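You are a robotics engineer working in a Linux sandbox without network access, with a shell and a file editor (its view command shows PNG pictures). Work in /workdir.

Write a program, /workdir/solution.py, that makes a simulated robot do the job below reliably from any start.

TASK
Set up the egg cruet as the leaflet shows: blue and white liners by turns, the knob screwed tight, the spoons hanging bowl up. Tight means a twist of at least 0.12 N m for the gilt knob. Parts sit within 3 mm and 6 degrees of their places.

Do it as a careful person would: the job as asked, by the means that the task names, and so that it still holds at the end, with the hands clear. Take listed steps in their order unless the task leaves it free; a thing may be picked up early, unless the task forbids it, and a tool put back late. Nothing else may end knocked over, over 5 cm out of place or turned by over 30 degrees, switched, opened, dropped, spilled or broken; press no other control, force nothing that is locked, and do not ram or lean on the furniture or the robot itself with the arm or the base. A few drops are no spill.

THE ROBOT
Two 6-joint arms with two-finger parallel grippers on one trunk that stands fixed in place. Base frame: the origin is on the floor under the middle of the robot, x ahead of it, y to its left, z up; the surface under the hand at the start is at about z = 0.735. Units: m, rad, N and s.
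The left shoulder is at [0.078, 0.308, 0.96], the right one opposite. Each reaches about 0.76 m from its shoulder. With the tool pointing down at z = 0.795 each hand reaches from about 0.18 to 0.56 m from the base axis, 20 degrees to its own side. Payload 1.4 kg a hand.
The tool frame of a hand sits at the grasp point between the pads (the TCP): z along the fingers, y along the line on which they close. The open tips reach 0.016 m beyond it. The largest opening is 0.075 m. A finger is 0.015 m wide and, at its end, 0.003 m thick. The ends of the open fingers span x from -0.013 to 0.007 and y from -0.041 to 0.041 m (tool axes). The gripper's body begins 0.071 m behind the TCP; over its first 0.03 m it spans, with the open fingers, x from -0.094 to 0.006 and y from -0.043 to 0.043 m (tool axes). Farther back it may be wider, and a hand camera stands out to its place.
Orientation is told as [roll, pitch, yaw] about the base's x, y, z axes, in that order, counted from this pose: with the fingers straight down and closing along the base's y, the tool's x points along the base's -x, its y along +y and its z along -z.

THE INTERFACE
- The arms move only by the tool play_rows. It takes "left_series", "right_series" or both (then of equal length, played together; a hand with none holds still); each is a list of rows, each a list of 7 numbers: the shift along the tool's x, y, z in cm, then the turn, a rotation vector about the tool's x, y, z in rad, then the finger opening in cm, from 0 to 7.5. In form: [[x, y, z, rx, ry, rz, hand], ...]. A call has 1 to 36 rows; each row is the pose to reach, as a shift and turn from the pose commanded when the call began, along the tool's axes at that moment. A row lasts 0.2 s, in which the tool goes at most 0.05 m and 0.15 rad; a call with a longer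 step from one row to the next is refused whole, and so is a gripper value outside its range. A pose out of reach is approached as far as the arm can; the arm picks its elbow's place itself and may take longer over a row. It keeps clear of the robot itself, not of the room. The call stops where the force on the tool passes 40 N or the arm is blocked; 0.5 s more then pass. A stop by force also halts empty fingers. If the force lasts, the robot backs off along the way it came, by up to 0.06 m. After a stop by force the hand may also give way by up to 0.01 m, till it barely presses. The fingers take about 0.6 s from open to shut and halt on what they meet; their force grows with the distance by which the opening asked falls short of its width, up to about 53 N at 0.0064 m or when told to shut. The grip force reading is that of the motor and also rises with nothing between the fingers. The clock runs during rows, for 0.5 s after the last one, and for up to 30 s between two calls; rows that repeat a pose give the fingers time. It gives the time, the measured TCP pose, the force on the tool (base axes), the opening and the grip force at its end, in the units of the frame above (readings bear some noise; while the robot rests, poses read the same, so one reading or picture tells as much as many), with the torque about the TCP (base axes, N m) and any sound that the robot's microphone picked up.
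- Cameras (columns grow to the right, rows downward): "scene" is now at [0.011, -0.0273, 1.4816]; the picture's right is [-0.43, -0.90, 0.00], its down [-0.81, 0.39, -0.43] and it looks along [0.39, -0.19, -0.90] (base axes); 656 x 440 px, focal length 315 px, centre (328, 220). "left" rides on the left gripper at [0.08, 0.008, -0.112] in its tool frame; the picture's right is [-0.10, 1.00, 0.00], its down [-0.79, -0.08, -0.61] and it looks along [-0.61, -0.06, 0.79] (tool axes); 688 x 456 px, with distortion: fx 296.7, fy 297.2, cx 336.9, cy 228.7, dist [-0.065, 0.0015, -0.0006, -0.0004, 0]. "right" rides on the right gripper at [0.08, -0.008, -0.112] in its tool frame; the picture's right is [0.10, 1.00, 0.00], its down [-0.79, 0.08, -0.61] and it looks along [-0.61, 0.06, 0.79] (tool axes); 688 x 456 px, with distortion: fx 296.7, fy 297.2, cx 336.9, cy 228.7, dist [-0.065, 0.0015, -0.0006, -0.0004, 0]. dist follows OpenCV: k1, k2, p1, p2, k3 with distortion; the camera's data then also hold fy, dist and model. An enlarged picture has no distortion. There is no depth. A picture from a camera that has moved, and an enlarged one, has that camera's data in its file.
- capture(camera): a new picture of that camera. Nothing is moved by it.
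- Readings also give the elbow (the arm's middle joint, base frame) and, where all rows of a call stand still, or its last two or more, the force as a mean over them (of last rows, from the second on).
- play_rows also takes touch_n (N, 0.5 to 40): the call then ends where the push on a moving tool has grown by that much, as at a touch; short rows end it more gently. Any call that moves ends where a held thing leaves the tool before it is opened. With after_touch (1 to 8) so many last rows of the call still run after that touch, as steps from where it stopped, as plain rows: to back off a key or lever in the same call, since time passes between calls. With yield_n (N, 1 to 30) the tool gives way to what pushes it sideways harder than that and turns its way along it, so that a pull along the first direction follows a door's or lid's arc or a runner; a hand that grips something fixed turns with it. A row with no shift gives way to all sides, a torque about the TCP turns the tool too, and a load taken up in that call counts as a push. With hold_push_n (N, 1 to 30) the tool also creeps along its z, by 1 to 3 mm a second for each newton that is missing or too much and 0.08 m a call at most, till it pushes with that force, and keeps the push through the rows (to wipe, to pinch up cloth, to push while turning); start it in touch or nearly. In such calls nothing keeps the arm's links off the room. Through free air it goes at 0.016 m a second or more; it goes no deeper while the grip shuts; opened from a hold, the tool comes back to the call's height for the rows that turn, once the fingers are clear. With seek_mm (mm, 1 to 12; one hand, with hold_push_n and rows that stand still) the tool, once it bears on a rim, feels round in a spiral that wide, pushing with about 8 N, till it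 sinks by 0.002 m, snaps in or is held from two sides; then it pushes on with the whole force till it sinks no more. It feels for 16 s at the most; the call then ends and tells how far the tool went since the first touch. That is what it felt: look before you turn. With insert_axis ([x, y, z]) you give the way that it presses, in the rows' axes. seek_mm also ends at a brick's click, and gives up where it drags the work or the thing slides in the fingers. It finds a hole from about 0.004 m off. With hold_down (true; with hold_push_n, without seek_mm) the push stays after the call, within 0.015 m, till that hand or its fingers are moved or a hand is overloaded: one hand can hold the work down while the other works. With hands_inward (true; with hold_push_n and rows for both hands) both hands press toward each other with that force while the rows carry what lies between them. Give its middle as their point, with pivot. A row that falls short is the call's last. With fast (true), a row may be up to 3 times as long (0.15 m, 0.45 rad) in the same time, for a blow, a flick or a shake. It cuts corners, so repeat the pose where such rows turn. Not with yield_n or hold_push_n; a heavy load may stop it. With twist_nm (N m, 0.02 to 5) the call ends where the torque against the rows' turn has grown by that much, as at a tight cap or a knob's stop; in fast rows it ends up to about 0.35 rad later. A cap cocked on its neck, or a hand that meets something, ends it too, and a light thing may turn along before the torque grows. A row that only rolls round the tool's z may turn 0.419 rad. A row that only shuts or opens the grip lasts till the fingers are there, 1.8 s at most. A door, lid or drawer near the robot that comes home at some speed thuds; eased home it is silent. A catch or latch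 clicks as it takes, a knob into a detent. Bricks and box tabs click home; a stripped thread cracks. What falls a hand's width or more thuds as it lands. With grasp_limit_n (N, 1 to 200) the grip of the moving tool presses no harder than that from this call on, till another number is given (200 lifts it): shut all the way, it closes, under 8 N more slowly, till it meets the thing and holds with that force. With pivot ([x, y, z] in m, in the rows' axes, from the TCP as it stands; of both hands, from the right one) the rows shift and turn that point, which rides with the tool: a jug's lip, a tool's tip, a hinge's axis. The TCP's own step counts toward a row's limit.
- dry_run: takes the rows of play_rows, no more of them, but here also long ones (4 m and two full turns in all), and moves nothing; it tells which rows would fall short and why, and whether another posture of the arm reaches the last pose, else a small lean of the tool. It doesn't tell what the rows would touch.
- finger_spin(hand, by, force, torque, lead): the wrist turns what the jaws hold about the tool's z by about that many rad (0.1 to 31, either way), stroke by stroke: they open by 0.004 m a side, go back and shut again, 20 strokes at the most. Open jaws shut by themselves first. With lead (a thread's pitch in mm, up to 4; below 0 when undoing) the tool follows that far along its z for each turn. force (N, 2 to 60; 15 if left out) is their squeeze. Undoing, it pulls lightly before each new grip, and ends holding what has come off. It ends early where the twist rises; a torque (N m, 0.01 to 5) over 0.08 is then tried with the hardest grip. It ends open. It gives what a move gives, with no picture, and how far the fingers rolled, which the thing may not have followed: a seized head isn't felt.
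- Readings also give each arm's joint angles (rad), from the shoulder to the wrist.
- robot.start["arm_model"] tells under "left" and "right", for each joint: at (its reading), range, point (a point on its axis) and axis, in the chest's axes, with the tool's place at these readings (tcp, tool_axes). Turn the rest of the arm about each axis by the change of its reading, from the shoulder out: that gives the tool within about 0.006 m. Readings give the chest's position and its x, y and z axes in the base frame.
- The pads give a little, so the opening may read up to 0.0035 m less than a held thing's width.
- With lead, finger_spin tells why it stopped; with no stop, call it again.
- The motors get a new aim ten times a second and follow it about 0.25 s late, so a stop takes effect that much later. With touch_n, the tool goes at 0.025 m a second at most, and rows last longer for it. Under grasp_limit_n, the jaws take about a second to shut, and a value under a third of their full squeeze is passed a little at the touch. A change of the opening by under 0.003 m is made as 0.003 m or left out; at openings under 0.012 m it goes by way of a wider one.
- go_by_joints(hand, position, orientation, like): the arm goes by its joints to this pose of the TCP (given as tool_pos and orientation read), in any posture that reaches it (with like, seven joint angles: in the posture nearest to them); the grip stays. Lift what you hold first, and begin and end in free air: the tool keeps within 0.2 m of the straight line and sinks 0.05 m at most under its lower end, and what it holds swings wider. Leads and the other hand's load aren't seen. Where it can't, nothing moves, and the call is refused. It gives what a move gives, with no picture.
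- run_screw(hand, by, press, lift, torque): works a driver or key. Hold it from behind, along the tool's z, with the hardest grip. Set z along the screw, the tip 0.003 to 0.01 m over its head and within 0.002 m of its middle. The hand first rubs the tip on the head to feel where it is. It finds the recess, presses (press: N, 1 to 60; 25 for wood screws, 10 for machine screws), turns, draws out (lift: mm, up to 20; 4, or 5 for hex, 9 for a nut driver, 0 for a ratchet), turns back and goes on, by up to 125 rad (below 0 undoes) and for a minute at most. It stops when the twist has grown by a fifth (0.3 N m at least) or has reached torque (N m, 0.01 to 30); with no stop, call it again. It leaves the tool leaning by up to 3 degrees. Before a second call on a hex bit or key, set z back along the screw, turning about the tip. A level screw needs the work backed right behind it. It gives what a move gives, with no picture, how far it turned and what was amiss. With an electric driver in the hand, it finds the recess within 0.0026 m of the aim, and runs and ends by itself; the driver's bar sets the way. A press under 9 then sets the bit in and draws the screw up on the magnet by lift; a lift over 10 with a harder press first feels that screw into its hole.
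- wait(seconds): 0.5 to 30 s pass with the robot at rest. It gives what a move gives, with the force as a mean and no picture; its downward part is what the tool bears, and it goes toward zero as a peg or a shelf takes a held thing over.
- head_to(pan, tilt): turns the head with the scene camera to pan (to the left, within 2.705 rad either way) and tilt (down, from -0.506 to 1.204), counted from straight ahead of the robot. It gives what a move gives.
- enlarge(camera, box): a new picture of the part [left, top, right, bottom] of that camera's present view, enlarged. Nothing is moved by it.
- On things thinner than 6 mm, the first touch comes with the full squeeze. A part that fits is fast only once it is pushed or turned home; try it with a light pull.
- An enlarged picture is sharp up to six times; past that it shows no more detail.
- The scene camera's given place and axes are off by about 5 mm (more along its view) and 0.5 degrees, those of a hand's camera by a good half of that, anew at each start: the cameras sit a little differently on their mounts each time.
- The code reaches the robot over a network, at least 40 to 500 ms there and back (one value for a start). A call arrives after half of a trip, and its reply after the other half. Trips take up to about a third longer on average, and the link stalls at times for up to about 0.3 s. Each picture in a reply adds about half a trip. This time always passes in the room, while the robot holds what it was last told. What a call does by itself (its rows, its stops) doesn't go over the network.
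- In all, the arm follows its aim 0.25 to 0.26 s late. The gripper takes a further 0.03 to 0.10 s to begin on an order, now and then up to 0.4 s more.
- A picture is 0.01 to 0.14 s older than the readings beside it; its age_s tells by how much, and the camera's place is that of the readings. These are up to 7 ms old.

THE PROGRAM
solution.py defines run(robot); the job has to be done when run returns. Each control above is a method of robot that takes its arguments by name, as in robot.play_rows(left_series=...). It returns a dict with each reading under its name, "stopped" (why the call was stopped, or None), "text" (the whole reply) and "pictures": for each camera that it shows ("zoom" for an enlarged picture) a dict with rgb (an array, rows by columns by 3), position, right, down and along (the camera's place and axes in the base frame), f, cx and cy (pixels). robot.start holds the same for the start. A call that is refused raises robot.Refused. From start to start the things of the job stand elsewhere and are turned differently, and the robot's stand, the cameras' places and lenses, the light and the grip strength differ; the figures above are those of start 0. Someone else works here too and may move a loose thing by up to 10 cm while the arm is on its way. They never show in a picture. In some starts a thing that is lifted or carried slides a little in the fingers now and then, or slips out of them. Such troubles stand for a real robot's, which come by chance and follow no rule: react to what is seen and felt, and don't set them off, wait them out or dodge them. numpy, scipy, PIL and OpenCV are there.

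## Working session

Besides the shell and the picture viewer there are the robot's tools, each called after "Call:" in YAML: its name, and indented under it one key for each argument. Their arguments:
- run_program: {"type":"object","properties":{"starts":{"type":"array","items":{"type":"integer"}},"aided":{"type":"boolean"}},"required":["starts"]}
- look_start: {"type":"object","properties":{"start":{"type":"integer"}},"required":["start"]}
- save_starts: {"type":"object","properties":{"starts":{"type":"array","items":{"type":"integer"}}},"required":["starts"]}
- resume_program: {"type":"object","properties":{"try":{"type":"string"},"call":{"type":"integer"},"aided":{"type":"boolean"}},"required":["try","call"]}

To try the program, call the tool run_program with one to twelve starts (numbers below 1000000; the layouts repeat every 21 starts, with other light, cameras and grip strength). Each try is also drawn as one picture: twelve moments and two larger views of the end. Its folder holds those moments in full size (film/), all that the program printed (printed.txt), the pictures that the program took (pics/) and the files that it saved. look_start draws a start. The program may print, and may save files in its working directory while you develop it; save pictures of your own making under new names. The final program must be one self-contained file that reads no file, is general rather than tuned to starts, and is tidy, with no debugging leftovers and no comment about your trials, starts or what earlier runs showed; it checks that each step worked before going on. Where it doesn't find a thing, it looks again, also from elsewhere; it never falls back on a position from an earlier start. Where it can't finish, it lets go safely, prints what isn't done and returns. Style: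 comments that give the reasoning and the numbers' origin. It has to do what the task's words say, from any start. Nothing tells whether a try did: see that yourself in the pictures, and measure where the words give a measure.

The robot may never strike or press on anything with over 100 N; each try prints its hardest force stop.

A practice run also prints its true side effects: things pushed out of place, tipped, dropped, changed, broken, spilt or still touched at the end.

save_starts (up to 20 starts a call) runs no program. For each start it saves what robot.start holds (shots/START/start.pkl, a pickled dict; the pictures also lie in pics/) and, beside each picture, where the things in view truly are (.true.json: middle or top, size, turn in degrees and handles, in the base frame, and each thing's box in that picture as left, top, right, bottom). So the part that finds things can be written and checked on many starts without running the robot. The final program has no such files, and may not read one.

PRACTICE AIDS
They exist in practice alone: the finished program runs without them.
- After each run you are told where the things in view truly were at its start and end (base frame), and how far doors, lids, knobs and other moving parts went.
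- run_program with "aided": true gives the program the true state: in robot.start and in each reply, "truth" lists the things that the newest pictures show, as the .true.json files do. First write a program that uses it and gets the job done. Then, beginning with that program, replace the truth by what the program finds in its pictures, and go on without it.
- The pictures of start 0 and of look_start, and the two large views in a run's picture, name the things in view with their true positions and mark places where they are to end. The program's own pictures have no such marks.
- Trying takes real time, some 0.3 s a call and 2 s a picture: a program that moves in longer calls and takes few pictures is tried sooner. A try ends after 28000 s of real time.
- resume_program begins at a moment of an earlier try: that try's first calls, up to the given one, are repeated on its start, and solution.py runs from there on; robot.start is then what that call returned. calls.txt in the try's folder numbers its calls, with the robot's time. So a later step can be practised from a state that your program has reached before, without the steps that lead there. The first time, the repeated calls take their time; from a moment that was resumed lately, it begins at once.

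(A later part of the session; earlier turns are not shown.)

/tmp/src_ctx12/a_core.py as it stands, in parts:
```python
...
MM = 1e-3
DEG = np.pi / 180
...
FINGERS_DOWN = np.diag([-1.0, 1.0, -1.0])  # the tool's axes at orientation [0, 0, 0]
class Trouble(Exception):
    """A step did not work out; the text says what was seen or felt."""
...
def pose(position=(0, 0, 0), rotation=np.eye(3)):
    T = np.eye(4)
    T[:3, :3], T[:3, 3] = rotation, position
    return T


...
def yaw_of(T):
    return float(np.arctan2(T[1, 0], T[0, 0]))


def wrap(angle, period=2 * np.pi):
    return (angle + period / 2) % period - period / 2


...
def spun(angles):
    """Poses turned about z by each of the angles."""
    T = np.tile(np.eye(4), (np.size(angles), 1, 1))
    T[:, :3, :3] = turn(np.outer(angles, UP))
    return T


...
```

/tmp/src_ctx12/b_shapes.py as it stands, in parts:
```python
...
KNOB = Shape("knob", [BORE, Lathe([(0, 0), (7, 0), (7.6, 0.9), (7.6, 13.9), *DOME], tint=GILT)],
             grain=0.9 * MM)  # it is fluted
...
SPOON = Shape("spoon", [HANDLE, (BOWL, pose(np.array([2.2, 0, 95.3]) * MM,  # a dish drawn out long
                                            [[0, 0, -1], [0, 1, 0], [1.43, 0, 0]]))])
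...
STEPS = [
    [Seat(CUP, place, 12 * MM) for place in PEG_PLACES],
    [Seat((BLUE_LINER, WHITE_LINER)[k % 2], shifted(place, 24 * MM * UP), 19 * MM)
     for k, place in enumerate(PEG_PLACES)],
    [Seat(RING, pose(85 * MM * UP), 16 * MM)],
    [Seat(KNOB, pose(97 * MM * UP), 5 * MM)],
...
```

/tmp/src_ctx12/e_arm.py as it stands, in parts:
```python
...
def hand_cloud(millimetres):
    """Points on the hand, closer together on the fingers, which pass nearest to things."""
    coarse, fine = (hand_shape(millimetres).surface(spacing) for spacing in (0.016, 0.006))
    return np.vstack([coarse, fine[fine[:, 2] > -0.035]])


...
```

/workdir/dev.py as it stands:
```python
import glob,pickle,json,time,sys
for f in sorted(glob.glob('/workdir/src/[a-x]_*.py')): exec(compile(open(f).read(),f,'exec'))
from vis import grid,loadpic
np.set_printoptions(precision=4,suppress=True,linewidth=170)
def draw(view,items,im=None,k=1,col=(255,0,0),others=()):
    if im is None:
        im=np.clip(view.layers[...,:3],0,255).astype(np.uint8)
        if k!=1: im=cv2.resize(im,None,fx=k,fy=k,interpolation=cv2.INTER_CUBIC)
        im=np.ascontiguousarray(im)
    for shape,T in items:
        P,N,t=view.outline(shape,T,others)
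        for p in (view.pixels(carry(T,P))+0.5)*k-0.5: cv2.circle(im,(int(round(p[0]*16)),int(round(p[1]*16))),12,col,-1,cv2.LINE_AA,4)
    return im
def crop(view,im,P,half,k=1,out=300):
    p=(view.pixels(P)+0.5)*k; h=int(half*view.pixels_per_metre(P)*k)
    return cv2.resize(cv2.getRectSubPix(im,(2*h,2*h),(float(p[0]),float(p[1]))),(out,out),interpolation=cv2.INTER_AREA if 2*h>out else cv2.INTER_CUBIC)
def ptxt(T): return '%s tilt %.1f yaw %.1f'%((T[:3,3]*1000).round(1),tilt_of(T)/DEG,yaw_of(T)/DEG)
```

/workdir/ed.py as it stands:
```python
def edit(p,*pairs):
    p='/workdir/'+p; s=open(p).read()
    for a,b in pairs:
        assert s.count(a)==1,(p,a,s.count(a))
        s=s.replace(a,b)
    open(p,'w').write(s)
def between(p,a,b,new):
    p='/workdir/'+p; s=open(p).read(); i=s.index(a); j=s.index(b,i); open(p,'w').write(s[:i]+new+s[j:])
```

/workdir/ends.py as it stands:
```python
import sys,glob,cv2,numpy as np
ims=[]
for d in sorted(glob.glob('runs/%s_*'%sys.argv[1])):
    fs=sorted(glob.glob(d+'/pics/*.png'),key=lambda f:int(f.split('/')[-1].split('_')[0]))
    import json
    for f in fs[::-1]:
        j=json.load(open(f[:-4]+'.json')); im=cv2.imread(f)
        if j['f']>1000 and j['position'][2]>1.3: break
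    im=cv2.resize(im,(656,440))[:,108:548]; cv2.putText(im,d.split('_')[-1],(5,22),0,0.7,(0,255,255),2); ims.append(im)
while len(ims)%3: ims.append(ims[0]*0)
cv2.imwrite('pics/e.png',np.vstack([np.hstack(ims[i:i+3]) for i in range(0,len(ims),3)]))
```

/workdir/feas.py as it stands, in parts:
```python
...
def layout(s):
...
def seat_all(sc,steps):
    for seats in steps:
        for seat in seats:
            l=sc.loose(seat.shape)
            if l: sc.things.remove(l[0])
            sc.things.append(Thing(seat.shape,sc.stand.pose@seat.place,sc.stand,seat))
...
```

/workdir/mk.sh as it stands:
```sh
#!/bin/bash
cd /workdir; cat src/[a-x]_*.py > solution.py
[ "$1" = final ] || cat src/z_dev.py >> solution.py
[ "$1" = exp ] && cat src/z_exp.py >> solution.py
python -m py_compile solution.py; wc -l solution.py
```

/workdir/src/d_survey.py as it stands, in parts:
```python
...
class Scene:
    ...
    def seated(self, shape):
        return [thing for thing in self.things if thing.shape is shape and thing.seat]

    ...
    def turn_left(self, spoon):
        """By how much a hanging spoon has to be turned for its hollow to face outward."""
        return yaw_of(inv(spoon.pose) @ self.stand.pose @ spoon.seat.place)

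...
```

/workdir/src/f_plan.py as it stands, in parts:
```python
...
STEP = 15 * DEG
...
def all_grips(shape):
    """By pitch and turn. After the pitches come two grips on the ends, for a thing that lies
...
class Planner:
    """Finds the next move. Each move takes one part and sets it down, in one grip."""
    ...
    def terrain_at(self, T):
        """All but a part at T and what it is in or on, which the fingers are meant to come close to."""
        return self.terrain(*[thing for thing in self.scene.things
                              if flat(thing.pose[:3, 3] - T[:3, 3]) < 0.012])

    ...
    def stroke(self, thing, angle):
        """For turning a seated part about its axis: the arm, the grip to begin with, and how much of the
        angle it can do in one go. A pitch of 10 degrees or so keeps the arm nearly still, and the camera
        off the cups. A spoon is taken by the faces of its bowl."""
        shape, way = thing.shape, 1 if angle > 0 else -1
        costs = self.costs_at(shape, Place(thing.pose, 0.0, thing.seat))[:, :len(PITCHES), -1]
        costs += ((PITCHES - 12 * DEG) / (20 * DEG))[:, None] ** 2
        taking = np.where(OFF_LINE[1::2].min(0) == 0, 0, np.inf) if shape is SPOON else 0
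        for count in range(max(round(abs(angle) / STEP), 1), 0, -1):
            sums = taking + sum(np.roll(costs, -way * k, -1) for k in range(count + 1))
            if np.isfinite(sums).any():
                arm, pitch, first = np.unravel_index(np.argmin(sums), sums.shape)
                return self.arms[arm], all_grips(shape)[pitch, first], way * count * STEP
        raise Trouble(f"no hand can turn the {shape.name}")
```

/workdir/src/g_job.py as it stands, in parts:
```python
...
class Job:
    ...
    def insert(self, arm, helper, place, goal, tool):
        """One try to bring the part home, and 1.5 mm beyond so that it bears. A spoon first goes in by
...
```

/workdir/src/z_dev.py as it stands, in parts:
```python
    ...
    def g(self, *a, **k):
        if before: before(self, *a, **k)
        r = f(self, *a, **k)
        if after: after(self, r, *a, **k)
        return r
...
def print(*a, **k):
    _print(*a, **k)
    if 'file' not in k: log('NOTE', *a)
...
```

```bash
cd /workdir; cat > spinfeas.py <<'E'
from feas import *
from multiprocessing import Pool
def one(s):
    rng=np.random.default_rng(s); sc,arms=layout(s); P=Planner(sc,arms); seat_all(sc,STEPS); out=[]
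    sc.seated(KNOB)[0].pose[2,3]-=6*MM
    spoons=sc.seated(SPOON)
    for rep in range(2):
        for sp in spoons: sp.pose=sp.pose@spun(rng.uniform(-np.pi,np.pi) if rep==0 else rng.normal(0,0.1))[0]
        for k,sp in enumerate(spoons):
            txt='%d:'%k
            for i in range(5):
                a=sc.turn_left(sp)
                if abs(a)<0.01: break
                try: arm,g,sw=P.stroke(sp,a)
                except Trouble: txt+='FAIL(%.0f)'%(a/DEG); break
                b=np.clip(wrap(a-sw),-STEP,STEP)+sw
                room=P.terrain_at(sp.pose).room(sp.pose@spun(np.linspace(0,b,12))@g,hand_cloud(18)).min()
                txt+='%s%.0f/%.0f/%.0f '%(arm.side[0],np.arccos(-g[2,2])/DEG,b/DEG,room/MM); sp.pose=sp.pose@spun(b)[0]
            out.append(txt)
        out.append('\n     ')
    return '%d %s %s'%(s,sc.stand.pose[:2,3].round(2),' '.join(out).rstrip())
if __name__=='__main__':
    for r in Pool(4).map(one,range(20)): print(r)
E
nproc; OMP_NUM_THREADS=1 OPENBLAS_NUM_THREADS=1 timeout 550 python spinfeas.py
```

```text
2
0 [ 0.37 -0.2 ] 0:r5/-49/6  1:r5/83/4  2:r15/90/4 r10/75/4  3:r10/174/6  4:r5/-113/6  5:l45/-135/2 r10/-14/8  
      0:r10/-7/8  1:r10/-5/8  2:r10/4/8  3:r10/7/8  4:r10/4/8  5:
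1 [ 0.42 -0.  ] 0:r10/-4/8  1:r20/-162/6  2:l20/120/4 r15/8/8  3:r20/-120/4 l20/-42/4  4:l15/68/4  5:r15/28/6  
      0:r10/3/8  1:l15/-3/8  2:r15/-2/8  3:r20/-2/10  4: 5:l5/-3/8
2 [ 0.42 -0.15] 0:r20/86/6  1:r0/73/6  2:r5/-75/6 r10/-38/4  3:r10/147/6  4:r5/-36/6  5:r10/-82/4  
      0:r10/2/8  1:r15/-4/8  2:r10/-2/8  3:r15/3/8  4:r10/-6/8  5:r15/2/8
3 [ 0.37 -0.05] 0:r20/149/6  1:l15/95/4  2:r20/-108/4  3:r20/-30/6  4:r10/146/4  5:r10/24/6  
      0:r10/12/8  1:r10/1/8  2:r10/5/8  3:r10/-19/6  4:r10/-1/8  5:r15/2/8
4 [ 0.42 -0.2 ] 0:r15/-160/4  1:r10/-4/8  2:r5/-135/4 r10/-36/4  3:r10/151/6  4:r15/-39/4  5:r15/44/4  
      0:r10/4/8  1:r10/-1/8  2:r15/9/8  3:r10/-1/10  4:r10/-1/8  5:r10/-9/8
5 [ 0.42 -0.15] 0:r20/-110/6  1:r20/-111/4  2:r15/-6/8  3:r10/77/6  4:r10/161/4  5:r15/42/4  
      0:r10/3/8  1:r10/4/8  2:r15/-4/8  3:r10/-9/8  4:r10/-2/8  5:r10/7/8
6 [ 0.37 -0.05] 0:l10/-14/8  1:l15/56/4  2:r10/47/4  3:r10/45/6  4:r10/-175/4  5:r5/-48/4  
      0:r10/-6/8  1:r10/-8/8  2:r10/-4/8  3:r10/-9/8  4:r10/-2/8  5:r5/-3/8
7 [ 0.42 -0.15] 0:r10/-45/6  1:r20/-143/4  2:r15/-99/4  3:r10/99/6  4:l40/72/4  5:l50/-120/0 r15/-14/8  
      0: 1:r10/-8/8  2:r10/3/8  3:r10/4/8  4:r10/-3/8  5:r10/-2/8
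8 [ 0.37 -0.05] 0:l10/62/6  1:r15/-175/4  2:r5/65/6  3:l15/-104/6  4:r10/-133/4  5:r10/39/4  
      0:r10/5/8  1:r10/-5/8  2:r15/-5/8  3:r10/-8/8  4:l15/-4/8  5:
9 [ 0.37 -0.05] 0:l20/-133/6  1:l15/77/4  2:r10/-37/4  3:l15/-100/6  4:r10/-78/4  5:l15/-150/4  
      0:l10/-2/8  1:r10/-1/8  2:r10/2/8  3:r10/5/8  4:l15/12/8  5:r10/-8/8
10 [ 0.42 -0.05] 0:r15/-164/4  1:r15/105/4  2:r5/-75/8 r10/-43/4  3:r15/126/6  4:r15/-5/8  5:l15/131/4  
      0:r10/-5/8  1:r15/-5/8  2:r10/-3/8  3:r15/3/8  4:r15/4/8  5:r15/5/8
11 [ 0.42 -0.1 ] 0:r20/134/6  1: 2:r10/-37/4  3:r10/170/6  4:r10/127/4  5:l25/-135/6 r10/-19/6  
      0:r15/-3/8  1:r10/1/8  2:r15/-4/8  3:r10/11/8  4:r15/-9/8  5:
12 [ 0.32 -0.15] 0:r20/90/6  1:r15/-161/4  2:r5/112/6  3:r10/115/6  4:l20/54/4  5:r15/97/4  
      0:r10/4/8  1:r10/8/8  2:r10/1/8  3:r10/-6/8  4: 5:r5/-3/8
13 [ 0.42 -0.05] 0:l15/-131/4  1:r20/-128/4  2:r15/-112/4  3:r15/86/6  4:r10/150/6 r15/2/8  5:l10/-161/4  
      0:r10/-10/8  1: 2:r10/3/8  3:r15/-3/10  4:r15/-2/8  5:r15/2/8
14 [ 0.47 -0.1 ] 0:r20/-119/6  1:r10/50/4  2:r15/-73/4  3:r15/-105/6 FAIL(-25) 4:r15/-51/4  5:r10/-17/6  
      0: 1:r15/-3/8  2:r15/-6/8  3:l45/-20/4  4:r15/-15/6  5:r15/5/8
15 [ 0.42 -0.05] 0:l20/-69/6  1:r15/-114/4  2:r10/56/4  3:r10/164/6  4:r15/-26/6  5:l20/127/4  
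      0:r15/-3/8  1:r15/-5/8  2:r15/8/8  3:r15/-6/8  4:r10/3/8  5:r15/-12/8
16 [ 0.42 -0.15] 0:r15/-24/6  1:r10/25/6  2:r15/75/4 r10/71/4  3:r10/55/6  4:r5/-44/6  5:r5/120/4 r10/52/4  
      0:r15/-3/8  1:r10/2/8  2:r15/8/8  3:r10/4/8  4:r10/-1/8  5:r10/5/8
17 [ 0.37 -0.  ] 0:l20/-124/6  1:l10/122/4  2:r10/-21/6  3:r15/47/6  4:l15/103/4  5:r15/41/4  
      0:r10/2/8  1:l10/5/8  2:r10/5/8  3:l10/1/10  4: 5:r10/13/8
18 [ 0.37 -0.  ] 0:l10/36/6  1:r20/-78/4  2:r10/79/4  3:r10/150/6  4:r10/-169/6  5:r15/-23/6  
      0:r10/2/8  1:l15/-3/8  2:r10/-9/8  3:l15/-16/8  4:l15/5/8  5:r10/-6/8
19 [ 0.42 -0.  ] 0:l10/29/6  1:r15/-153/4  2:r10/81/4  3:l25/120/4 r20/38/4  4:l15/68/4  5:r15/-79/4  
      0:r10/-3/8  1:r5/3/8  2:r10/-4/8  3:r20/-3/10  4:l15/4/8  5:l5/-3/8
```

```bash
cd /workdir; cat > /tmp/k.py <<'E'
import sys; sys.path.insert(0,'/workdir')
from feas import *
out=[]
for s in range(20):
    sc,arms=layout(s); P=Planner(sc,arms); seat_all(sc,STEPS[:4]); arm,g,sw=P.stroke(sc.seated(KNOB)[0],-150*DEG)
    out.append('%s%.0f/%.0f/%.0f'%(arm.side[0],np.arccos(-g[2,2])/DEG,yaw_of(g@pose(rotation=FINGERS_DOWN))/DEG,sw/DEG))
print(*out)
E
export OMP_NUM_THREADS=1 OPENBLAS_NUM_THREADS=1; python /tmp/k.py
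cat > /tmp/p2.py <<'E'
import sys; sys.path.insert(0,'/workdir')
from ed import *
edit('src/f_plan.py',
('''        for count in range(max(round(abs(angle) / STEP), 1), 0, -1):
            sums = taking + sum(np.roll(costs, -way * k, -1) for k in range(count + 1))
            if np.isfinite(sums).any():
                arm, pitch, first = np.unravel_index(np.argmin(sums), sums.shape)
                return self.arms[arm], all_grips(shape)[pitch, first], way * count * STEP
        raise Trouble(f"no hand can turn the {shape.name}")
''','''        ahead = [np.roll(costs, -way * k, -1) for k in range(max(round(abs(angle) / STEP), 1) + 1)]
        costs = np.array([taking + np.mean(ahead[:k + 1], 0) - 0.3 * k for k in range(1, len(ahead))])
        if not np.isfinite(costs).any():
            raise Trouble(f"no hand can turn the {shape.name}")
        last, arm, pitch, first = np.unravel_index(np.argmin(costs), costs.shape)
        return self.arms[arm], all_grips(shape)[pitch, first], way * (last + 1) * STEP
'''))
E
python /tmp/p2.py; python /tmp/k.py;  timeout 500 python spinfeas.py | grep -v '^  '
```

```text
r15/90/-150 r15/120/-150 r15/90/-150 r15/120/-150 r15/90/-150 r15/90/-150 r15/120/-150 r15/90/-150 r15/120/-150 r15/120/-150 r15/105/-150 r15/105/-150 r15/105/-150 r15/105/-150 r15/105/-150 r15/105/-150 r15/90/-150 r15/120/-150 r15/120/-150 r15/120/-150
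r15/90/-150 r15/120/-150 r15/90/-150 r15/120/-150 r15/90/-150 r15/90/-150 r15/120/-150 r15/90/-150 r15/120/-150 r15/120/-150 r15/105/-150 r15/105/-150 r15/105/-150 r15/105/-150 r15/105/-150 r15/105/-150 r15/90/-150 r15/120/-150 r15/120/-150 r15/120/-150
0 [ 0.37 -0.2 ] 0:r5/-49/6  1:r10/75/4 r10/8/8  2:r15/90/4 r10/75/4  3:r10/174/6  4:r5/-113/6  5:r20/-90/4 r10/-59/4  
1 [ 0.42 -0.  ] 0:r10/-4/8  1:r20/-162/6  2:l20/120/4 r15/8/8  3:r20/-120/4 l20/-42/4  4:l15/68/4  5:r15/28/6  
2 [ 0.42 -0.15] 0:r20/86/6  1:r0/73/6  2:r5/-75/6 r10/-38/4  3:r10/147/6  4:r5/-36/6  5:r10/-82/4  
3 [ 0.37 -0.05] 0:r20/149/6  1:l15/95/4  2:r20/-108/4  3:r20/-30/6  4:r10/146/4  5:r10/24/6  
4 [ 0.42 -0.2 ] 0:r15/-160/4  1:r10/-4/8  2:r5/-135/4 r10/-36/4  3:r10/151/6  4:r15/-39/4  5:r15/44/4  
5 [ 0.42 -0.15] 0:r20/-110/6  1:r20/-111/4  2:r15/-6/8  3:r10/77/6  4:r10/161/4  5:r15/42/4  
6 [ 0.37 -0.05] 0:l10/-14/8  1:l15/56/4  2:r10/47/4  3:r10/45/6  4:r10/-175/4  5:r5/-48/4  
7 [ 0.42 -0.15] 0:r10/-45/6  1:r20/-143/4  2:r15/-99/4  3:r10/99/6  4:r10/72/4  5:l30/-105/6 r15/-29/4  
8 [ 0.37 -0.05] 0:l10/62/6  1:r15/-175/4  2:r5/65/6  3:r10/-104/6  4:r10/-133/4  5:r10/39/4  
9 [ 0.37 -0.05] 0:l20/-133/6  1:l15/77/4  2:r10/-37/4  3:l15/-100/6  4:r10/-78/4  5:l15/-150/4  
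10 [ 0.42 -0.05] 0:r15/-164/4  1:r15/105/4  2:r5/-60/8 r15/-58/4  3:r15/126/6  4:r15/-5/8  5:l15/131/4  
11 [ 0.42 -0.1 ] 0:r20/134/6  1: 2:r10/-37/4  3:r10/170/6  4:r10/127/4  5:l25/-135/6 r10/-19/6  
12 [ 0.32 -0.15] 0:r20/90/6  1:r15/-161/4  2:r5/112/6  3:r10/115/6  4:l20/54/4  5:r15/97/4  
13 [ 0.42 -0.05] 0:l15/-131/4  1:r20/-128/4  2:r15/-112/4  3:r15/86/6  4:r10/150/6 r15/2/8  5:l10/-161/4  
14 [ 0.47 -0.1 ] 0:r20/-119/6  1:r10/50/4  2:r15/-73/4  3:r15/-105/6 FAIL(-25) 4:r15/-51/4  5:r10/-17/6  
15 [ 0.42 -0.05] 0:l20/-69/6  1:r15/-114/4  2:r10/56/4  3:r10/164/6  4:r15/-26/6  5:l20/127/4  
16 [ 0.42 -0.15] 0:r15/-24/6  1:r10/25/6  2:r15/75/4 r10/71/4  3:r10/55/6  4:r5/-44/6  5:r5/120/4 r10/52/4  
17 [ 0.37 -0.  ] 0:l20/-124/6  1:l10/122/4  2:r10/-21/6  3:r15/47/6  4:l15/103/4  5:r15/41/4  
18 [ 0.37 -0.  ] 0:l10/36/6  1:r20/-78/4  2:r10/79/4  3:r10/150/6  4:r10/-169/6  5:r15/-23/6  
19 [ 0.42 -0.  ] 0:l10/29/6  1:r15/-153/4  2:r10/81/4  3:l20/105/4 r20/53/4  4:l15/68/4  5:r15/-79/4  
```

```bash
cd /workdir; ./mk.sh; export OMP_NUM_THREADS=1 OPENBLAS_NUM_THREADS=1; timeout 500 python fake.py 3 2>&1 | tail -5
```

```text
2388 solution.py
    t = _true_turn(s.scene, spoon); _REC[-1].update(true=t, nominal=s.scene.stand.pose @ spoon.seat.place, believed=spoon.pose, tool=arm.tool, side=arm.side)
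                                    ~~~~^^^^
IndexError: list index out of range

3 4607
```

```bash
cd /workdir; cat fake.py | cut -c1-220
```

```text
"""Kinematic stand-in for the robot: exercises planning and travel without pictures."""
import sys,os,types
os.chdir('/tmp')
src=open('/workdir/solution.py').read()
M=types.ModuleType('sol'); exec(compile(src,'/workdir/solution.py','exec'),M.__dict__)
os.chdir('/workdir')
import numpy as np,pickle,json,glob
from scipy.spatial.transform import Rotation
from vis import *
pose,turn,UP,DEG=M.pose,M.turn,M.UP,M.DEG
def layout(s,scene):
    tr=json.load(open(glob.glob(f'shots/{s}/pics/*scene.true.json')[0]))['things']
    for f in glob.glob(f'shots/{s}/pics/*.true.json'):
        for t in json.load(open(f))['things']:
            if not any(np.allclose(t['centre'],u['centre']) for u in tr): tr.append(t)
    try: tr=pickle.load(open(f'runs/008_start{s}/log.pkl','rb'))[0]['truth']
    except: pass
    sp=min([t['centre'] for t in tr if t['name']=='egg spoon'],key=lambda c:c[1]); S=pose([sp[0]-0.129,sp[1]-0.11,0.759])
    scene.stand=M.Thing(M.STAND,S); scene.rack=M.Thing(M.RACK,pose([sp[0],sp[1]+0.125,0.743])); scene.middle=S[:3,3]+M.MAT*UP
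    scene.things+=[scene.stand,scene.rack]+[M.Thing(M.SPOON,scene.rack.pose@p,scene.rack) for p in M.SLOT_PLACES]
    for t in tr:
        sh={'silver':M.CUP,'blue':M.BLUE_LINER,'white':M.WHITE_LINER,'spoon':M.RING}.get(t['name'].split()[0])
        if sh: scene.things.append(M.Thing(sh,pose([*t['centre'][:2],t['foot_top_z'][0]+(0.005 if t['tilt'] else 0)],turn((t['yaw']+30)*DEG*UP))))
    scene.things.append(M.Thing(M.KNOB,M.shifted(M.resting(M.KNOB,np.pi/2,s*50*DEG),scene.middle+[0.2,-0.12,0])))
    for sh,n in scene.missing().items():
        for _ in range(n): scene.things.append(M.Thing(sh,pose(scene.free_spots(1)[0])))
class Fake:
    class Refused(Exception): pass
    def __init__(s,k):
        s.start=pickle.load(open(f'shots/{k}/start.pkl','rb')); s.state={a:b for a,b in s.start.items() if a!='pictures'}; s.state.update(stopped=None,text='')
        s.T={h:pose(s.start[h+'_tool_pos'],rpy2R(s.start[h+'_orientation'])) for h in ('left','right')}; s.width=0.045; s.rows=0; s.strokes=0
    def play_rows(s,**k):
        for h in ('left','right'):
            if h+'_series' in k:
                rows=np.array(k[h+'_series']); assert len(rows)<=36 and rows[:,6].max()<=7.5 and rows[:,6].min()>=0
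                full=np.vstack([np.zeros(7),rows]); s.rows+=len(rows)
                assert np.linalg.norm(np.diff(full[:,:3],axis=0),axis=1).max()<=5,'step'
                r=Rotation.from_rotvec(full[:,3:6]); assert (r[:-1].inv()*r[1:]).magnitude().max()<=0.15,'turn'
                s.T[h]=s.T[h]@pose(rows[-1,:3]/100,turn(rows[-1,3:6]))
                s.state[h+'_tool_pos']=s.T[h][:3,3].copy(); s.state[h+'_orientation']=Rotation.from_matrix(s.T[h][:3,:3]@R0).as_euler('xyz')
                s.state[h+'_grip_width']=rows[-1,6]/100 if rows[-1,6]>0 else s.width
        s.strokes=s.strokes+('twist_nm' in k)
        return dict(s.state,stopped='twist' if 'twist_nm' in k and s.strokes>3 else None)
    def wait(s,**k): return dict(s.state,left_torque=[0,0,.3],right_torque=[0,0,.3])
    def __getattr__(s,n): return lambda **k: dict(s.state)
class FV:
    def __init__(s,c): s.camera=c
    def scan(s,shape,T,shifts,*a): return -np.linalg.norm(shifts,axis=1)
def go(k):
    r=Fake(k); M._STATE['firm']=0.9
    M.locate=lambda view,shape,guesses,window,spread,others=(),tries=3: M.Match(guesses[len(guesses)//2],0.9,spread*0.01)
    M.fit=lambda sights,shape,T,reach,expected,spread: M.Match(T,0.9,spread*0.01)
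    M.fit_across=lambda a,b,shape,T,spread: M.Match(T,0.9,spread*0.01); M.locate_resting=lambda *a,**k: M.Match(np.eye(4),0,None)
    M.locate_all_round=lambda sights,shape,g: M.Match(g[0],0.9,None); M.locate_seated_ring=lambda view,T,sp,ot: M.Match(T,0.9,None); M.has_colour=lambda *a: True
    M.locate_on_post=lambda view,T,ot: M.Match(M.shifted(T,-0.001*UP*(r.strokes>0)),0.9,None)
    M.Arm.look=lambda s,*a,**k: FV(s.tool@s.mount)
    M.Scene.find_fixtures=lambda s:layout(k,s); M.Scene.survey=lambda s:None
    take,put=M.Job.take,M.Job.put_down
    def tk(s,plan,*a,**k):
        r.width=M.HANDLING[plan.thing.shape].widths[0]
        if plan.thing.shape is M.SPOON and abs(plan.grip[0,1])>0.7: r.width=0.0044
        return take(s,plan,*a,**k)
    def pd(s,arm,places=()):
        sh=arm.load.shape; put(s,arm,places); s.scene.things.append(M.Thing(sh,places[0].pose))
    M.Job.take,M.Job.put_down=tk,pd; M.run(r); M.Job.take,M.Job.put_down=take,put
    return r
if __name__=='__main__':
    for k in sys.argv[1:]: print(k,go(int(k)).rows)
```

```bash
cd /workdir; sed -i 's/^    r=Fake(k); M._STATE\[.firm.\]=0.9$/&; M._REC.append(dict(score=0.9)); M.locate_seated=lambda view,shape,T,ot: M.Match(T,0.9,None)/' fake.py; export OMP_NUM_THREADS=1 OPENBLAS_NUM_THREADS=1; timeout 500 python fake.py 3 2>&1 | tail -5; grep -E "SPIN|STROKE" /tmp/log.txt | head -20; ls -la /workdir/state.pkl 2>/dev/null && rm /workdir/state.pkl
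```

```text
The cruet is set up.
3 5012
[288    21] STROKE knob right pitch 15 sweep -150 of -150
[417    33] STROKE spoon right pitch 10 sweep -15 of 0
[418    33] SPIN 3 left 0.0 yaw 180.0 hand 0.3 true None score 0.90 #0
[419    33] STROKE spoon right pitch 5 sweep 105 of 105
[420    33] SPIN 2 left 105.0 yaw 15.0 hand -0.0 true None score 0.90 #0
[425    33] SPIN 2 left 0.0 yaw 120.0 hand 0.7 true None score 0.90 #0
[426    33] STROKE spoon right pitch 10 sweep -15 of 0
[427    33] SPIN 0 left 0.0 yaw 0.0 hand 0.4 true None score 0.90 #0
[428    34] STROKE spoon right pitch 10 sweep -15 of -0
[429    34] SPIN 5 left -0.0 yaw -60.0 hand -0.0 true None score 0.90 #0
[434    34] SPIN 5 left 0.0 yaw -60.0 hand -0.1 true None score 0.90 #0
[435    34] STROKE spoon right pitch 10 sweep -15 of -0
[436    34] SPIN 1 left -0.0 yaw 60.0 hand -0.0 true None score 0.90 #0
[441    34] SPIN 1 left -0.0 yaw 60.0 hand -0.1 true None score 0.90 #0
[442    34] STROKE spoon left pitch 15 sweep -15 of -0
[443    34] SPIN 4 left -0.0 yaw -120.0 hand 0.1 true None score 0.90 #0
[448    34] SPIN 4 left 0.0 yaw -120.0 hand 0.1 true None score 0.90 #0
-rw-r--r-- 1 agent agent 2764021 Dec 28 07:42 /workdir/state.pkl
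```

Call:
run_program:
  starts: [1,2,3,14]
  aided: true

```text
start 1: the program ran to its end; ended at 2549 s after 1176 calls; force stops 0; side effects: none; picture: runs/033_start1/film.png
truly, at the start (base frame, m): silver egg cup middle [0.499, 0.264, 0.764], turned 17.0 degrees; blue china liner middle [0.455, 0.177, 0.76], turned 12.0 degrees; silver egg cup middle [0.316, -0.187, 0.764], turned 43.0 degrees; white china liner middle [0.425, 0.249, 0.76], turned -90.0 degrees; silver egg cup middle [0.603, 0.118, 0.764], turned -69.0 degrees; blue china liner middle [0.357, 0.391, 0.76], turned 97.0 degrees; silver egg cup middle [0.641, -0.045, 0.756], turned 52.0 degrees; white china liner middle [0.425, -0.173, 0.76], turned -90.0 degrees; silver egg cup middle [0.349, 0.267, 0.764], turned -25.0 degrees; blue china liner middle [0.379, -0.266, 0.76], turned 120.0 degrees; silver egg cup middle [0.269, -0.264, 0.76], turned 1.0 degrees; white china liner middle [0.463, -0.311, 0.76], turned -6.0 degrees; spoon ring middle [0.535, -0.213, 0.752], turned -90.0 degrees; egg spoon middle [0.549, 0.107, 0.798], turned -90.0 degrees; egg spoon middle [0.549, 0.157, 0.798], turned -90.0 degrees; egg spoon middle [0.549, 0.207, 0.798], turned -90.0 degrees
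truly, at the end (base frame, m): silver egg cup middle [0.354, 0.036, 0.78], turned -14.0 degrees; blue china liner middle [0.488, 0.035, 0.8], turned 102.0 degrees; silver egg cup middle [0.42, -0.08, 0.78], turned -48.0 degrees; white china liner middle [0.42, 0.075, 0.8], turned -90.0 degrees; silver egg cup middle [0.488, 0.036, 0.78], turned -70.0 degrees; blue china liner middle [0.353, 0.036, 0.8], turned 67.0 degrees; white china liner middle [0.353, -0.041, 0.8], turned -30.0 degrees; silver egg cup middle [0.42, 0.075, 0.78], turned 34.0 degrees; blue china liner middle [0.42, -0.08, 0.8], turned -151.0 degrees; silver egg cup middle [0.352, -0.041, 0.78], turned 151.0 degrees; white china liner middle [0.489, -0.043, 0.8], turned -6.0 degrees; spoon ring middle [0.421, -0.003, 0.852], turned -31.0 degrees; egg spoon middle [0.382, -0.002, 0.832], turned -92.0 degrees; egg spoon middle [0.401, -0.038, 0.832], turned -34.0 degrees; egg spoon middle [0.44, -0.039, 0.832], turned -62.0 degrees; egg spoon middle [0.461, -0.004, 0.832], turned 92.0 degrees
Trying again: the knob is held fast.
Trying again: the spoon does not hang where it did.
Trying again: no spoon is where one seemed to be.
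Trying again: no spoon is to be seen.
Trying again: no spoon is to be seen.
Trying again: no spoon is to be seen.
Trying again: no spoon is to be seen.
Trying again: no spoon is to be seen.
Trying again: no spoon is to be seen.
Trying again: no spoon is to be seen.
Not finished: no spoon is to be seen.
Not in place: 1 x spoon

start 2: the program ran to its end; ended at 2539 s after 1200 calls; force stops 0; side effects: none; picture: runs/033_start2/film.png
truly, at the start (base frame, m): silver egg cup middle [0.335, 0.017, 0.764], turned -90.0 degrees; blue china liner middle [0.491, 0.006, 0.76], turned 106.0 degrees; silver egg cup middle [0.644, -0.242, 0.756], turned -23.0 degrees; white china liner middle [0.498, 0.109, 0.76], turned 8.0 degrees; silver egg cup middle [0.356, 0.134, 0.764], turned 100.0 degrees; blue china liner middle [0.384, 0.23, 0.76], turned 19.0 degrees; silver egg cup middle [0.333, -0.325, 0.764], turned 83.0 degrees; white china liner middle [0.396, -0.323, 0.76], turned -91.0 degrees; silver egg cup middle [0.408, -0.003, 0.764], turned -58.0 degrees; blue china liner middle [0.404, -0.387, 0.76], turned 21.0 degrees; silver egg cup middle [0.335, -0.487, 0.764], turned -90.0 degrees; white china liner middle [0.425, -0.487, 0.76], turned -90.0 degrees; spoon ring middle [0.535, -0.363, 0.752], turned -90.0 degrees; egg spoon middle [0.549, -0.043, 0.798], turned -90.0 degrees; egg spoon middle [0.549, 0.007, 0.798], turned -90.0 degrees; egg spoon middle [0.549, 0.057, 0.798], turned -90.0 degrees
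truly, at the end (base frame, m): silver egg cup middle [0.419, -0.075, 0.78], turned -108.0 degrees; blue china liner middle [0.487, -0.113, 0.8], turned 106.0 degrees; silver egg cup middle [0.352, -0.193, 0.78], turned 7.0 degrees; white china liner middle [0.42, -0.075, 0.8], turned -81.0 degrees; silver egg cup middle [0.353, -0.113, 0.78], turned 72.0 degrees; blue china liner middle [0.354, -0.113, 0.8], turned -26.0 degrees; white china liner middle [0.487, -0.194, 0.8], turned -60.0 degrees; silver egg cup middle [0.487, -0.114, 0.78], turned -103.0 degrees; blue china liner middle [0.42, -0.232, 0.8], turned 81.0 degrees; silver egg cup middle [0.42, -0.232, 0.78], turned -105.0 degrees; white china liner middle [0.352, -0.192, 0.8], turned -60.0 degrees; spoon ring middle [0.42, -0.153, 0.852], turned -30.0 degrees; egg spoon middle [0.46, -0.154, 0.832], turned -88.0 degrees; egg spoon middle [0.439, -0.119, 0.832], turned 153.0 degrees; egg spoon middle [0.438, -0.187, 0.832], turned -87.0 degrees; egg spoon middle [0.399, -0.12, 0.832], turned -61.0 degrees
Trying again: the cup is not where it was.
Trying again: no blue liner is where one seemed to be.
Trying again: no blue liner is where one seemed to be.
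Trying again: no blue liner is where one seemed to be.
Trying again: no blue liner is where one seemed to be.
Trying again: no blue liner is where one seemed to be.
Trying again: no blue liner is to be seen.
Trying again: no blue liner is to be seen.
Trying again: no blue liner is to be seen.
Trying again: no blue liner is to be seen.
Trying again: no blue liner is to be seen.
Trying again: no blue liner is to be seen.
Trying again: no blue liner is to be seen.
Not finished: no blue liner is to be seen.
Not in place: 1 x blue liner

start 3: the program ran to its end; ended at 1780 s after 934 calls; force stops 0; side effects: none; picture: runs/033_start3/film.png
truly, at the start (base frame, m): silver egg cup middle [0.444, 0.102, 0.764], turned 15.0 degrees; blue china liner middle [0.324, 0.109, 0.76], turned 127.0 degrees; silver egg cup middle [0.548, -0.102, 0.764], turned 166.0 degrees; white china liner middle [0.284, 0.229, 0.76], turned 112.0 degrees; silver egg cup middle [0.577, 0.302, 0.76], turned -148.0 degrees; blue china liner middle [0.426, 0.264, 0.76], turned -15.0 degrees; silver egg cup middle [0.262, -0.201, 0.764], turned -27.0 degrees; white china liner middle [0.369, -0.242, 0.76], turned 139.0 degrees; silver egg cup middle [0.35, 0.337, 0.764], turned 80.0 degrees; blue china liner middle [0.375, -0.305, 0.76], turned -90.0 degrees; silver egg cup middle [0.285, -0.311, 0.764], turned 125.0 degrees; white china liner middle [0.375, -0.387, 0.76], turned -90.0 degrees; spoon ring middle [0.545, -0.219, 0.752], turned -5.0 degrees; egg spoon middle [0.499, 0.057, 0.798], turned -90.0 degrees; egg spoon middle [0.499, 0.107, 0.798], turned -90.0 degrees; egg spoon middle [0.499, 0.157, 0.798], turned -90.0 degrees
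truly, at the end (base frame, m): silver egg cup middle [0.303, -0.014, 0.78], turned -45.0 degrees; blue china liner middle [0.304, -0.015, 0.8], turned 172.0 degrees; silver egg cup middle [0.438, -0.092, 0.78], turned -135.0 degrees; white china liner middle [0.371, 0.024, 0.8], turned 172.0 degrees; silver egg cup middle [0.371, 0.025, 0.78], turned 151.0 degrees; blue china liner middle [0.438, -0.015, 0.8], turned -14.0 degrees; silver egg cup middle [0.303, -0.092, 0.78], turned 94.0 degrees; white china liner middle [0.303, -0.092, 0.8], turned 139.0 degrees; silver egg cup middle [0.439, -0.014, 0.78], turned 92.0 degrees; blue china liner middle [0.37, -0.13, 0.8], turned -58.0 degrees; silver egg cup middle [0.37, -0.13, 0.78], turned 95.0 degrees; white china liner middle [0.438, -0.092, 0.8], turned -76.0 degrees; spoon ring middle [0.37, -0.053, 0.852], turned 31.0 degrees; egg spoon middle [0.39, -0.087, 0.832], turned 30.0 degrees; egg spoon middle [0.351, -0.089, 0.832], turned -26.0 degrees; egg spoon middle [0.331, -0.054, 0.832], turned -90.0 degrees
Trying again: the blue liner is not where it was.
The cruet is set up.

start 14: the program ran to its end; ended at 2532 s after 1254 calls; force stops 0; side effects: none; picture: runs/033_start14/film.png
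truly, at the start (base frame, m): silver egg cup middle [0.385, 0.067, 0.764], turned -90.0 degrees; blue china liner middle [0.519, 0.094, 0.76], turned -52.0 degrees; silver egg cup middle [0.385, -0.273, 0.764], turned -90.0 degrees; white china liner middle [0.438, 0.161, 0.76], turned -131.0 degrees; silver egg cup middle [0.369, 0.128, 0.764], turned -93.0 degrees; blue china liner middle [0.552, 0.202, 0.76], turned -72.0 degrees; silver egg cup middle [0.385, -0.355, 0.764], turned -90.0 degrees; white china liner middle [0.52, -0.268, 0.76], turned 171.0 degrees; silver egg cup middle [0.372, 0.285, 0.764], turned -71.0 degrees; blue china liner middle [0.486, -0.35, 0.76], turned -60.0 degrees; silver egg cup middle [0.322, -0.437, 0.756], turned -107.0 degrees; white china liner middle [0.513, -0.422, 0.76], turned 150.0 degrees; spoon ring middle [0.623, -0.297, 0.752], turned 161.0 degrees; egg spoon middle [0.599, 0.007, 0.798], turned -90.0 degrees; egg spoon middle [0.599, 0.057, 0.798], turned -90.0 degrees; egg spoon middle [0.599, 0.107, 0.798], turned -90.0 degrees
truly, at the end (base frame, m): silver egg cup middle [0.471, -0.025, 0.78], turned -76.0 degrees; blue china liner middle [0.404, -0.063, 0.8], turned -81.0 degrees; silver egg cup middle [0.404, -0.141, 0.78], turned 135.0 degrees; white china liner middle [0.472, -0.024, 0.8], turned -162.0 degrees; silver egg cup middle [0.539, -0.064, 0.78], turned -124.0 degrees; blue china liner middle [0.539, -0.063, 0.8], turned -133.0 degrees; white china liner middle [0.539, -0.143, 0.8], turned -145.0 degrees; silver egg cup middle [0.403, -0.063, 0.78], turned -104.0 degrees; blue china liner middle [0.472, -0.181, 0.8], turned 15.0 degrees; silver egg cup middle [0.471, -0.181, 0.78], turned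 -123.0 degrees; white china liner middle [0.404, -0.142, 0.8], turned 180.0 degrees; spoon ring middle [0.471, -0.103, 0.852], turned -146.0 degrees; egg spoon middle [0.511, -0.1, 0.832], turned 8.0 degrees; egg spoon middle [0.493, -0.135, 0.832], turned 35.0 degrees; egg spoon middle [0.454, -0.14, 0.832], turned -28.0 degrees; egg spoon middle [0.432, -0.107, 0.832], turned -86.0 degrees
Trying again: the right hand can't make out the stand.
Trying again: the right hand can't make out the stand.
Trying again: the spoon does not hang where it did.
Trying again: no spoon is where one seemed to be.
Trying again: no spoon is to be seen.
Trying again: no spoon is where one seemed to be.
Trying again: no spoon is to be seen.
Trying again: no spoon is to be seen.
Trying again: no spoon is to be seen.
Trying again: no spoon is to be seen.
Trying again: no spoon is to be seen.
Trying again: no spoon is to be seen.
Trying again: no spoon is to be seen.
Not finished: no spoon is to be seen.
Not in place: 1 x spoon
```

```bash
cd /workdir; for s in 1 3 14; do echo == $s; grep -E "SPIN|STROKE spoon|NOTE" runs/033_start$s/log.txt | awk '/dump/{p=1} p' | cut -c1-150 | head -34; done; python ends.py 033
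```

```text
== 1
[834  1717] NOTE dump at time None
[834  1717] STROKE spoon right pitch 10 sweep 90 of 86
[836  1723] NOTE Trying again: the spoon does not hang where it did.
[855  1808] NOTE Trying again: no spoon is where one seemed to be.
[906  1952] NOTE looked round, missing {'spoon': 1} loose 
[916  1962] NOTE Trying again: no spoon is to be seen.
[953  2081] NOTE looked round, missing {'spoon': 1} loose 
[963  2093] NOTE Trying again: no spoon is to be seen.
[1000  2226] NOTE looked round, missing {'spoon': 1} loose 
[1010  2238] NOTE Trying again: no spoon is to be seen.
[1045  2360] NOTE looked round, missing {'spoon': 1} loose 
[1055  2371] NOTE Trying again: no spoon is to be seen.
[1055  2371] NOTE looked round, missing {'spoon': 1} loose 
[1065  2380] NOTE Trying again: no spoon is to be seen.
[1065  2380] NOTE looked round, missing {'spoon': 1} loose 
[1075  2389] NOTE Trying again: no spoon is to be seen.
[1075  2389] NOTE looked round, missing {'spoon': 1} loose 
[1085  2399] NOTE Trying again: no spoon is to be seen.
[1085  2399] NOTE looked round, missing {'spoon': 1} loose 
[1095  2408] NOTE Not finished: no spoon is to be seen.
[1095  2408] NOTE Not in place: 1 x spoon
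== 3
[791  1555] NOTE dump at time None
[791  1555] STROKE spoon right pitch 10 sweep 15 of 12
[793  1560] SPIN 0 left 5.0 yaw -4.8 hand -7.2 true (-90.0, 0, [30.0]) score 0.52 #450
[799  1570] SPIN 0 left 1.7 yaw -1.6 hand 2.3 true (-90.0, 0, [30.0]) score 0.57 #452
[804  1578] STROKE spoon right pitch 10 sweep -15 of -2
[806  1584] SPIN 5 left -14.8 yaw -45.0 hand -12.9 true None score 0.50 #455
[812  1593] SPIN 5 left -11.6 yaw -48.2 hand -11.9 true None score 0.44 #457
[817  1600] STROKE spoon left pitch 10 sweep -15 of -12
[820  1607] SPIN 5 left -0.5 yaw -59.3 hand 11.8 true None score 0.50 #460
[826  1616] SPIN 5 left 0.4 yaw -60.2 hand 0.1 true None score 0.44 #462
[832  1625] STROKE spoon right pitch 10 sweep 15 of 13
[834  1630] SPIN 1 left -1.1 yaw 61.2 hand -14.6 true (-31.0, 0, [31.0]) score 0.48 #465
[840  1638] SPIN 1 left 4.3 yaw 55.9 hand 5.1 true (-29.0, 0, [31.0]) score 0.60 #467
[845  1645] STROKE spoon right pitch 10 sweep 15 of 4
[847  1650] SPIN 1 left 8.8 yaw 51.3 hand 4.4 true (-29.0, 0, [31.0]) score 0.44 #470
[853  1659] SPIN 1 left 4.3 yaw 55.9 hand 5.0 true (-30.0, 0, [31.0]) score 0.53 #472
[858  1665] STROKE spoon right pitch 10 sweep 15 of 4
[860  1671] SPIN 1 left -3.8 yaw 64.0 hand -8.1 true (-30.0, 0, [31.0]) score 0.54 #475
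[866  1679] SPIN 1 left -2.4 yaw 62.6 hand 1.7 true (-26.0, 0, [31.0]) score 0.52 #477
[871  1685] STROKE spoon right pitch 10 sweep 15 of 4
[873  1691] SPIN 2 left 4.4 yaw 115.8 hand 0.9 true (28.0, 0, [31.0]) score 0.54 #480
[879  1700] SPIN 2 left 1.4 yaw 118.7 hand 2.0 true (30.0, 0, [31.0]) score 0.53 #482
[884  1707] STROKE spoon left pitch 15 sweep 15 of 7
[886  1712] SPIN 4 left 2.1 yaw -122.0 hand -4.5 true None score 0.47 #485
[892  1722] SPIN 4 left 0.1 yaw -120.0 hand -0.0 true None score 0.50 #487
[897  1729] STROKE spoon right pitch 15 sweep -15 of -5
[899  1735] SPIN 3 left 0.5 yaw 179.7 hand 6.0 true None score 0.69 #490
[905  1743] SPIN 3 left 2.2 yaw 178.0 hand 2.4 true None score 0.64 #492
[910  1751] NOTE The cruet is set up.
== 14
[828  1627] NOTE dump at time None
[828  1627] STROKE spoon right pitch 5 sweep -75 of -137
[830  1632] SPIN 2 left 45.8 yaw 73.9 hand 2.0 true (-12.0, 0, [-149.0]) score 0.56 #483
[835  1639] STROKE spoon right pitch 15 sweep 45 of 46
[837  1644] SPIN 2 left 47.2 yaw 72.5 hand 0.4 true (-12.0, 0, [-149.0]) score 0.35 #486
[843  1655] SPIN 2 left -0.1 yaw 119.8 hand 1.6 true (31.0, 0, [-150.0]) score 0.43 #488
[848  1662] STROKE spoon right pitch 15 sweep 15 of 175
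[850  1668] SPIN 3 left 161.4 yaw 18.3 hand -13.0 true (-73.0, 0, [-150.0]) score 0.60 #493
[856  1683] SPIN 3 left -94.4 yaw -85.9 hand -44.8 true (8.0, 0, [-146.0]) score 0.40 #495
[862  1692] STROKE spoon right pitch 10 sweep -75 of -94
[864  1698] NOTE Trying again: the right hand can't make out the stand.
[871  1706] STROKE spoon right pitch 10 sweep -75 of -94
[873  1711] NOTE Trying again: the right hand can't make out the stand.
[881  1721] STROKE spoon right pitch 10 sweep -75 of -94
[883  1726] NOTE Trying again: the spoon does not hang where it did.
[903  1811] NOTE Trying again: no spoon is where one seemed to be.
[960  1983] NOTE looked round, missing {'spoon': 1} loose 
[970  1993] NOTE Trying again: no spoon is to be seen.
[988  2064] NOTE looked round, missing {} loose spoon[722.3  10.4 741.6] t84.7 y173
[1001  2143] NOTE Trying again: no spoon is where one seemed to be.
[1056  2336] NOTE looked round, missing {'spoon': 1} loose 
[1066  2346] NOTE Trying again: no spoon is to be seen.
[1110  2471] NOTE looked round, missing {'spoon': 1} loose 
[1120  2479] NOTE Trying again: no spoon is to be seen.
[1120  2479] NOTE looked round, missing {'spoon': 1} loose 
[1130  2488] NOTE Trying again: no spoon is to be seen.
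[1130  2488] NOTE looked round, missing {'spoon': 1} loose 
[1140  2498] NOTE Trying again: no spoon is to be seen.
[1140  2498] NOTE looked round, missing {'spoon': 1} loose 
[1150  2508] NOTE Trying again: no spoon is to be seen.
[1150  2508] NOTE looked round, missing {'spoon': 1} loose 
[1160  2517] NOTE Trying again: no spoon is to be seen.
[1160  2517] NOTE looked round, missing {'spoon': 1} loose 
[1170  2527] NOTE Trying again: no spoon is to be seen.
```

```bash
cd /workdir; grep -nE "CHECK|NOTE|TAKE|SURVEY" runs/033_start2/log.txt | awk '/TAKE spoon/{p=1} p' | cut -c1-200 | head -50
```

```text
759:[564  1080] TAKE spoon right cost 1.88 [550.4 -43.6 739.7] t0.3 y0 turn 75 pitch 30 -> [ 460.8 -154.3  773.5] t0.0 y-180 seat
798:[587  1130] NOTE missed
851:[620  1192] SURVEY missing {} new 
852:[620  1194] TAKE spoon left cost 1.44 [549.2 206.4 739.8] t0.3 y0 turn -75 pitch 45 -> [ 398.8 -187.8  773.5] t0.0 y57 seat
914:[660  1283] SURVEY missing {} new 
915:[660  1285] TAKE spoon left cost 1.27 [549.5 156.4 739.8] t0.3 y0 turn -75 pitch 40 -> [ 380.8 -154.5  773.5] t0.0 y0 seat
975:[697  1366] SURVEY missing {} new 
976:[697  1367] TAKE spoon left cost 1.57 [549.7 106.4 739.8] t0.3 y0 turn -75 pitch 35 -> [ 400.  -120.3  773.5] t0.0 y-59 seat
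1038:[736  1453] SURVEY missing {} new 
1039:[736  1454] TAKE spoon right cost 2.44 [549.9  56.4 739.8] t0.3 y0 turn 60 pitch 40 -> [ 441.  -189.   773.5] t0.0 y120 seat
1103:[775  1558]   CHECK white liner [ 488.5 -193.2  779.5] t0.0 y31 0.96
1104:[775  1558]   CHECK white liner [ 488.5 -193.2  779.5] t0.0 y31 0.98
1106:[775  1558] SURVEY missing {} new 
1107:[775  1558] TAKE spoon right cost 1.47 [550.2   6.4 739.7] t0.3 y0 turn 60 pitch 30 -> [ 441.6 -120.3  773.5] t0.0 y-121 seat
1167:[813  1655]   CHECK blue liner [ 488.2 -115.2  779.5] t0.0 y2 0.48
1168:[813  1655]   CHECK blue liner [ 488.2 -115.2  779.5] t0.0 y2 0.91
1170:[813  1656] SURVEY missing {'blue liner': 1} new  traces [array([ 371., -155.]), array([ 470., -166.]), array([ 410., -124.]), array([ 491., -217.])]
1171:[813  1656] TAKE inspect left cost 0 [ 371. -155.  764.] turn 0 pitch 0
1205:[819  1686] NOTE Trying again: no blue liner is where one seemed to be.
1209:[826  1703]   CHECK cup [ 488.2 -115.2  755.5] t0.0 y-48 0.60
1210:[826  1703]   CHECK cup [ 488.2 -115.2  755.5] t0.0 y-48 0.58
1212:[826  1704] SURVEY missing {'blue liner': 1} new  traces [array([ 381., -158.]), array([ 413., -119.]), array([ 465., -166.]), array([ 492., -217.])]
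1213:[826  1704] TAKE inspect left cost 0 [ 413. -119.  764.] turn 0 pitch 0
1247:[832  1734] NOTE Trying again: no blue liner is where one seemed to be.
1251:[839  1751]   CHECK cup [ 488.2 -115.2  755.5] t0.0 y-48 0.58
1252:[839  1751]   CHECK cup [ 488.2 -115.2  755.5] t0.0 y-48 0.58
1254:[839  1752] SURVEY missing {'blue liner': 1} new  traces [array([ 377., -157.]), array([ 468., -166.]), array([ 413., -121.]), array([ 497., -220.])]
1255:[839  1752] TAKE inspect left cost 0 [ 468. -166.  764.] turn 0 pitch 0
1289:[845  1788] NOTE Trying again: no blue liner is where one seemed to be.
1293:[852  1804]   CHECK cup [ 488.2 -115.2  755.5] t0.0 y-48 0.61
1294:[852  1804]   CHECK cup [ 488.2 -115.2  755.5] t0.0 y-48 0.58
1296:[852  1805] SURVEY missing {'blue liner': 1} new  traces [array([ 377., -157.]), array([ 414., -122.]), array([ 440., -182.]), array([ 495., -220.])]
1297:[852  1805] TAKE inspect left cost 0 [ 440. -182.  764.] turn 0 pitch 0
1331:[858  1836] NOTE Trying again: no blue liner is where one seemed to be.
1335:[865  1853]   CHECK cup [ 488.2 -115.2  755.5] t0.0 y-48 0.62
1336:[865  1853]   CHECK cup [ 488.2 -115.2  755.5] t0.0 y-48 0.58
1338:[865  1854] SURVEY missing {'blue liner': 1} new  traces [array([ 375., -157.]), array([ 470., -166.]), array([ 411., -121.]), array([ 495., -218.])]
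1339:[865  1854] TAKE inspect left cost 0 [ 495. -218.  764.] turn 0 pitch 0
1373:[871  1881] NOTE Trying again: no blue liner is where one seemed to be.
1377:[878  1896]   CHECK cup [ 488.2 -115.2  755.5] t0.0 y-48 0.64
1378:[878  1896]   CHECK cup [ 488.2 -115.2  755.5] t0.0 y-48 0.58
1380:[878  1897] SURVEY missing {'blue liner': 1} new  traces [array([ 377., -157.]), array([ 440., -181.]), array([ 413., -121.]), array([ 492., -218.])]
1381:[878  1897] TAKE look left cost 0 x turn 0 pitch 0
1441:[928  1994] NOTE looked round, missing {'blue liner': 1} loose 
1442:[932  2001]   CHECK cup [ 488.2 -115.2  755.5] t0.0 y-48 0.60
1443:[932  2001]   CHECK cup [ 488.2 -115.2  755.5] t0.0 y-48 0.58
1445:[932  2002] SURVEY missing {'blue liner': 1} new  traces [array([ 381., -158.]), array([ 413., -119.]), array([ 470., -164.]), array([ 486., -214.])]
1446:[932  2002] NOTE Trying again: no blue liner is to be seen.
1447:[932  2002] TAKE look left cost 0 x turn 0 pitch 0
1510:[983  2107] NOTE looked round, missing {'blue liner': 1} loose 
```

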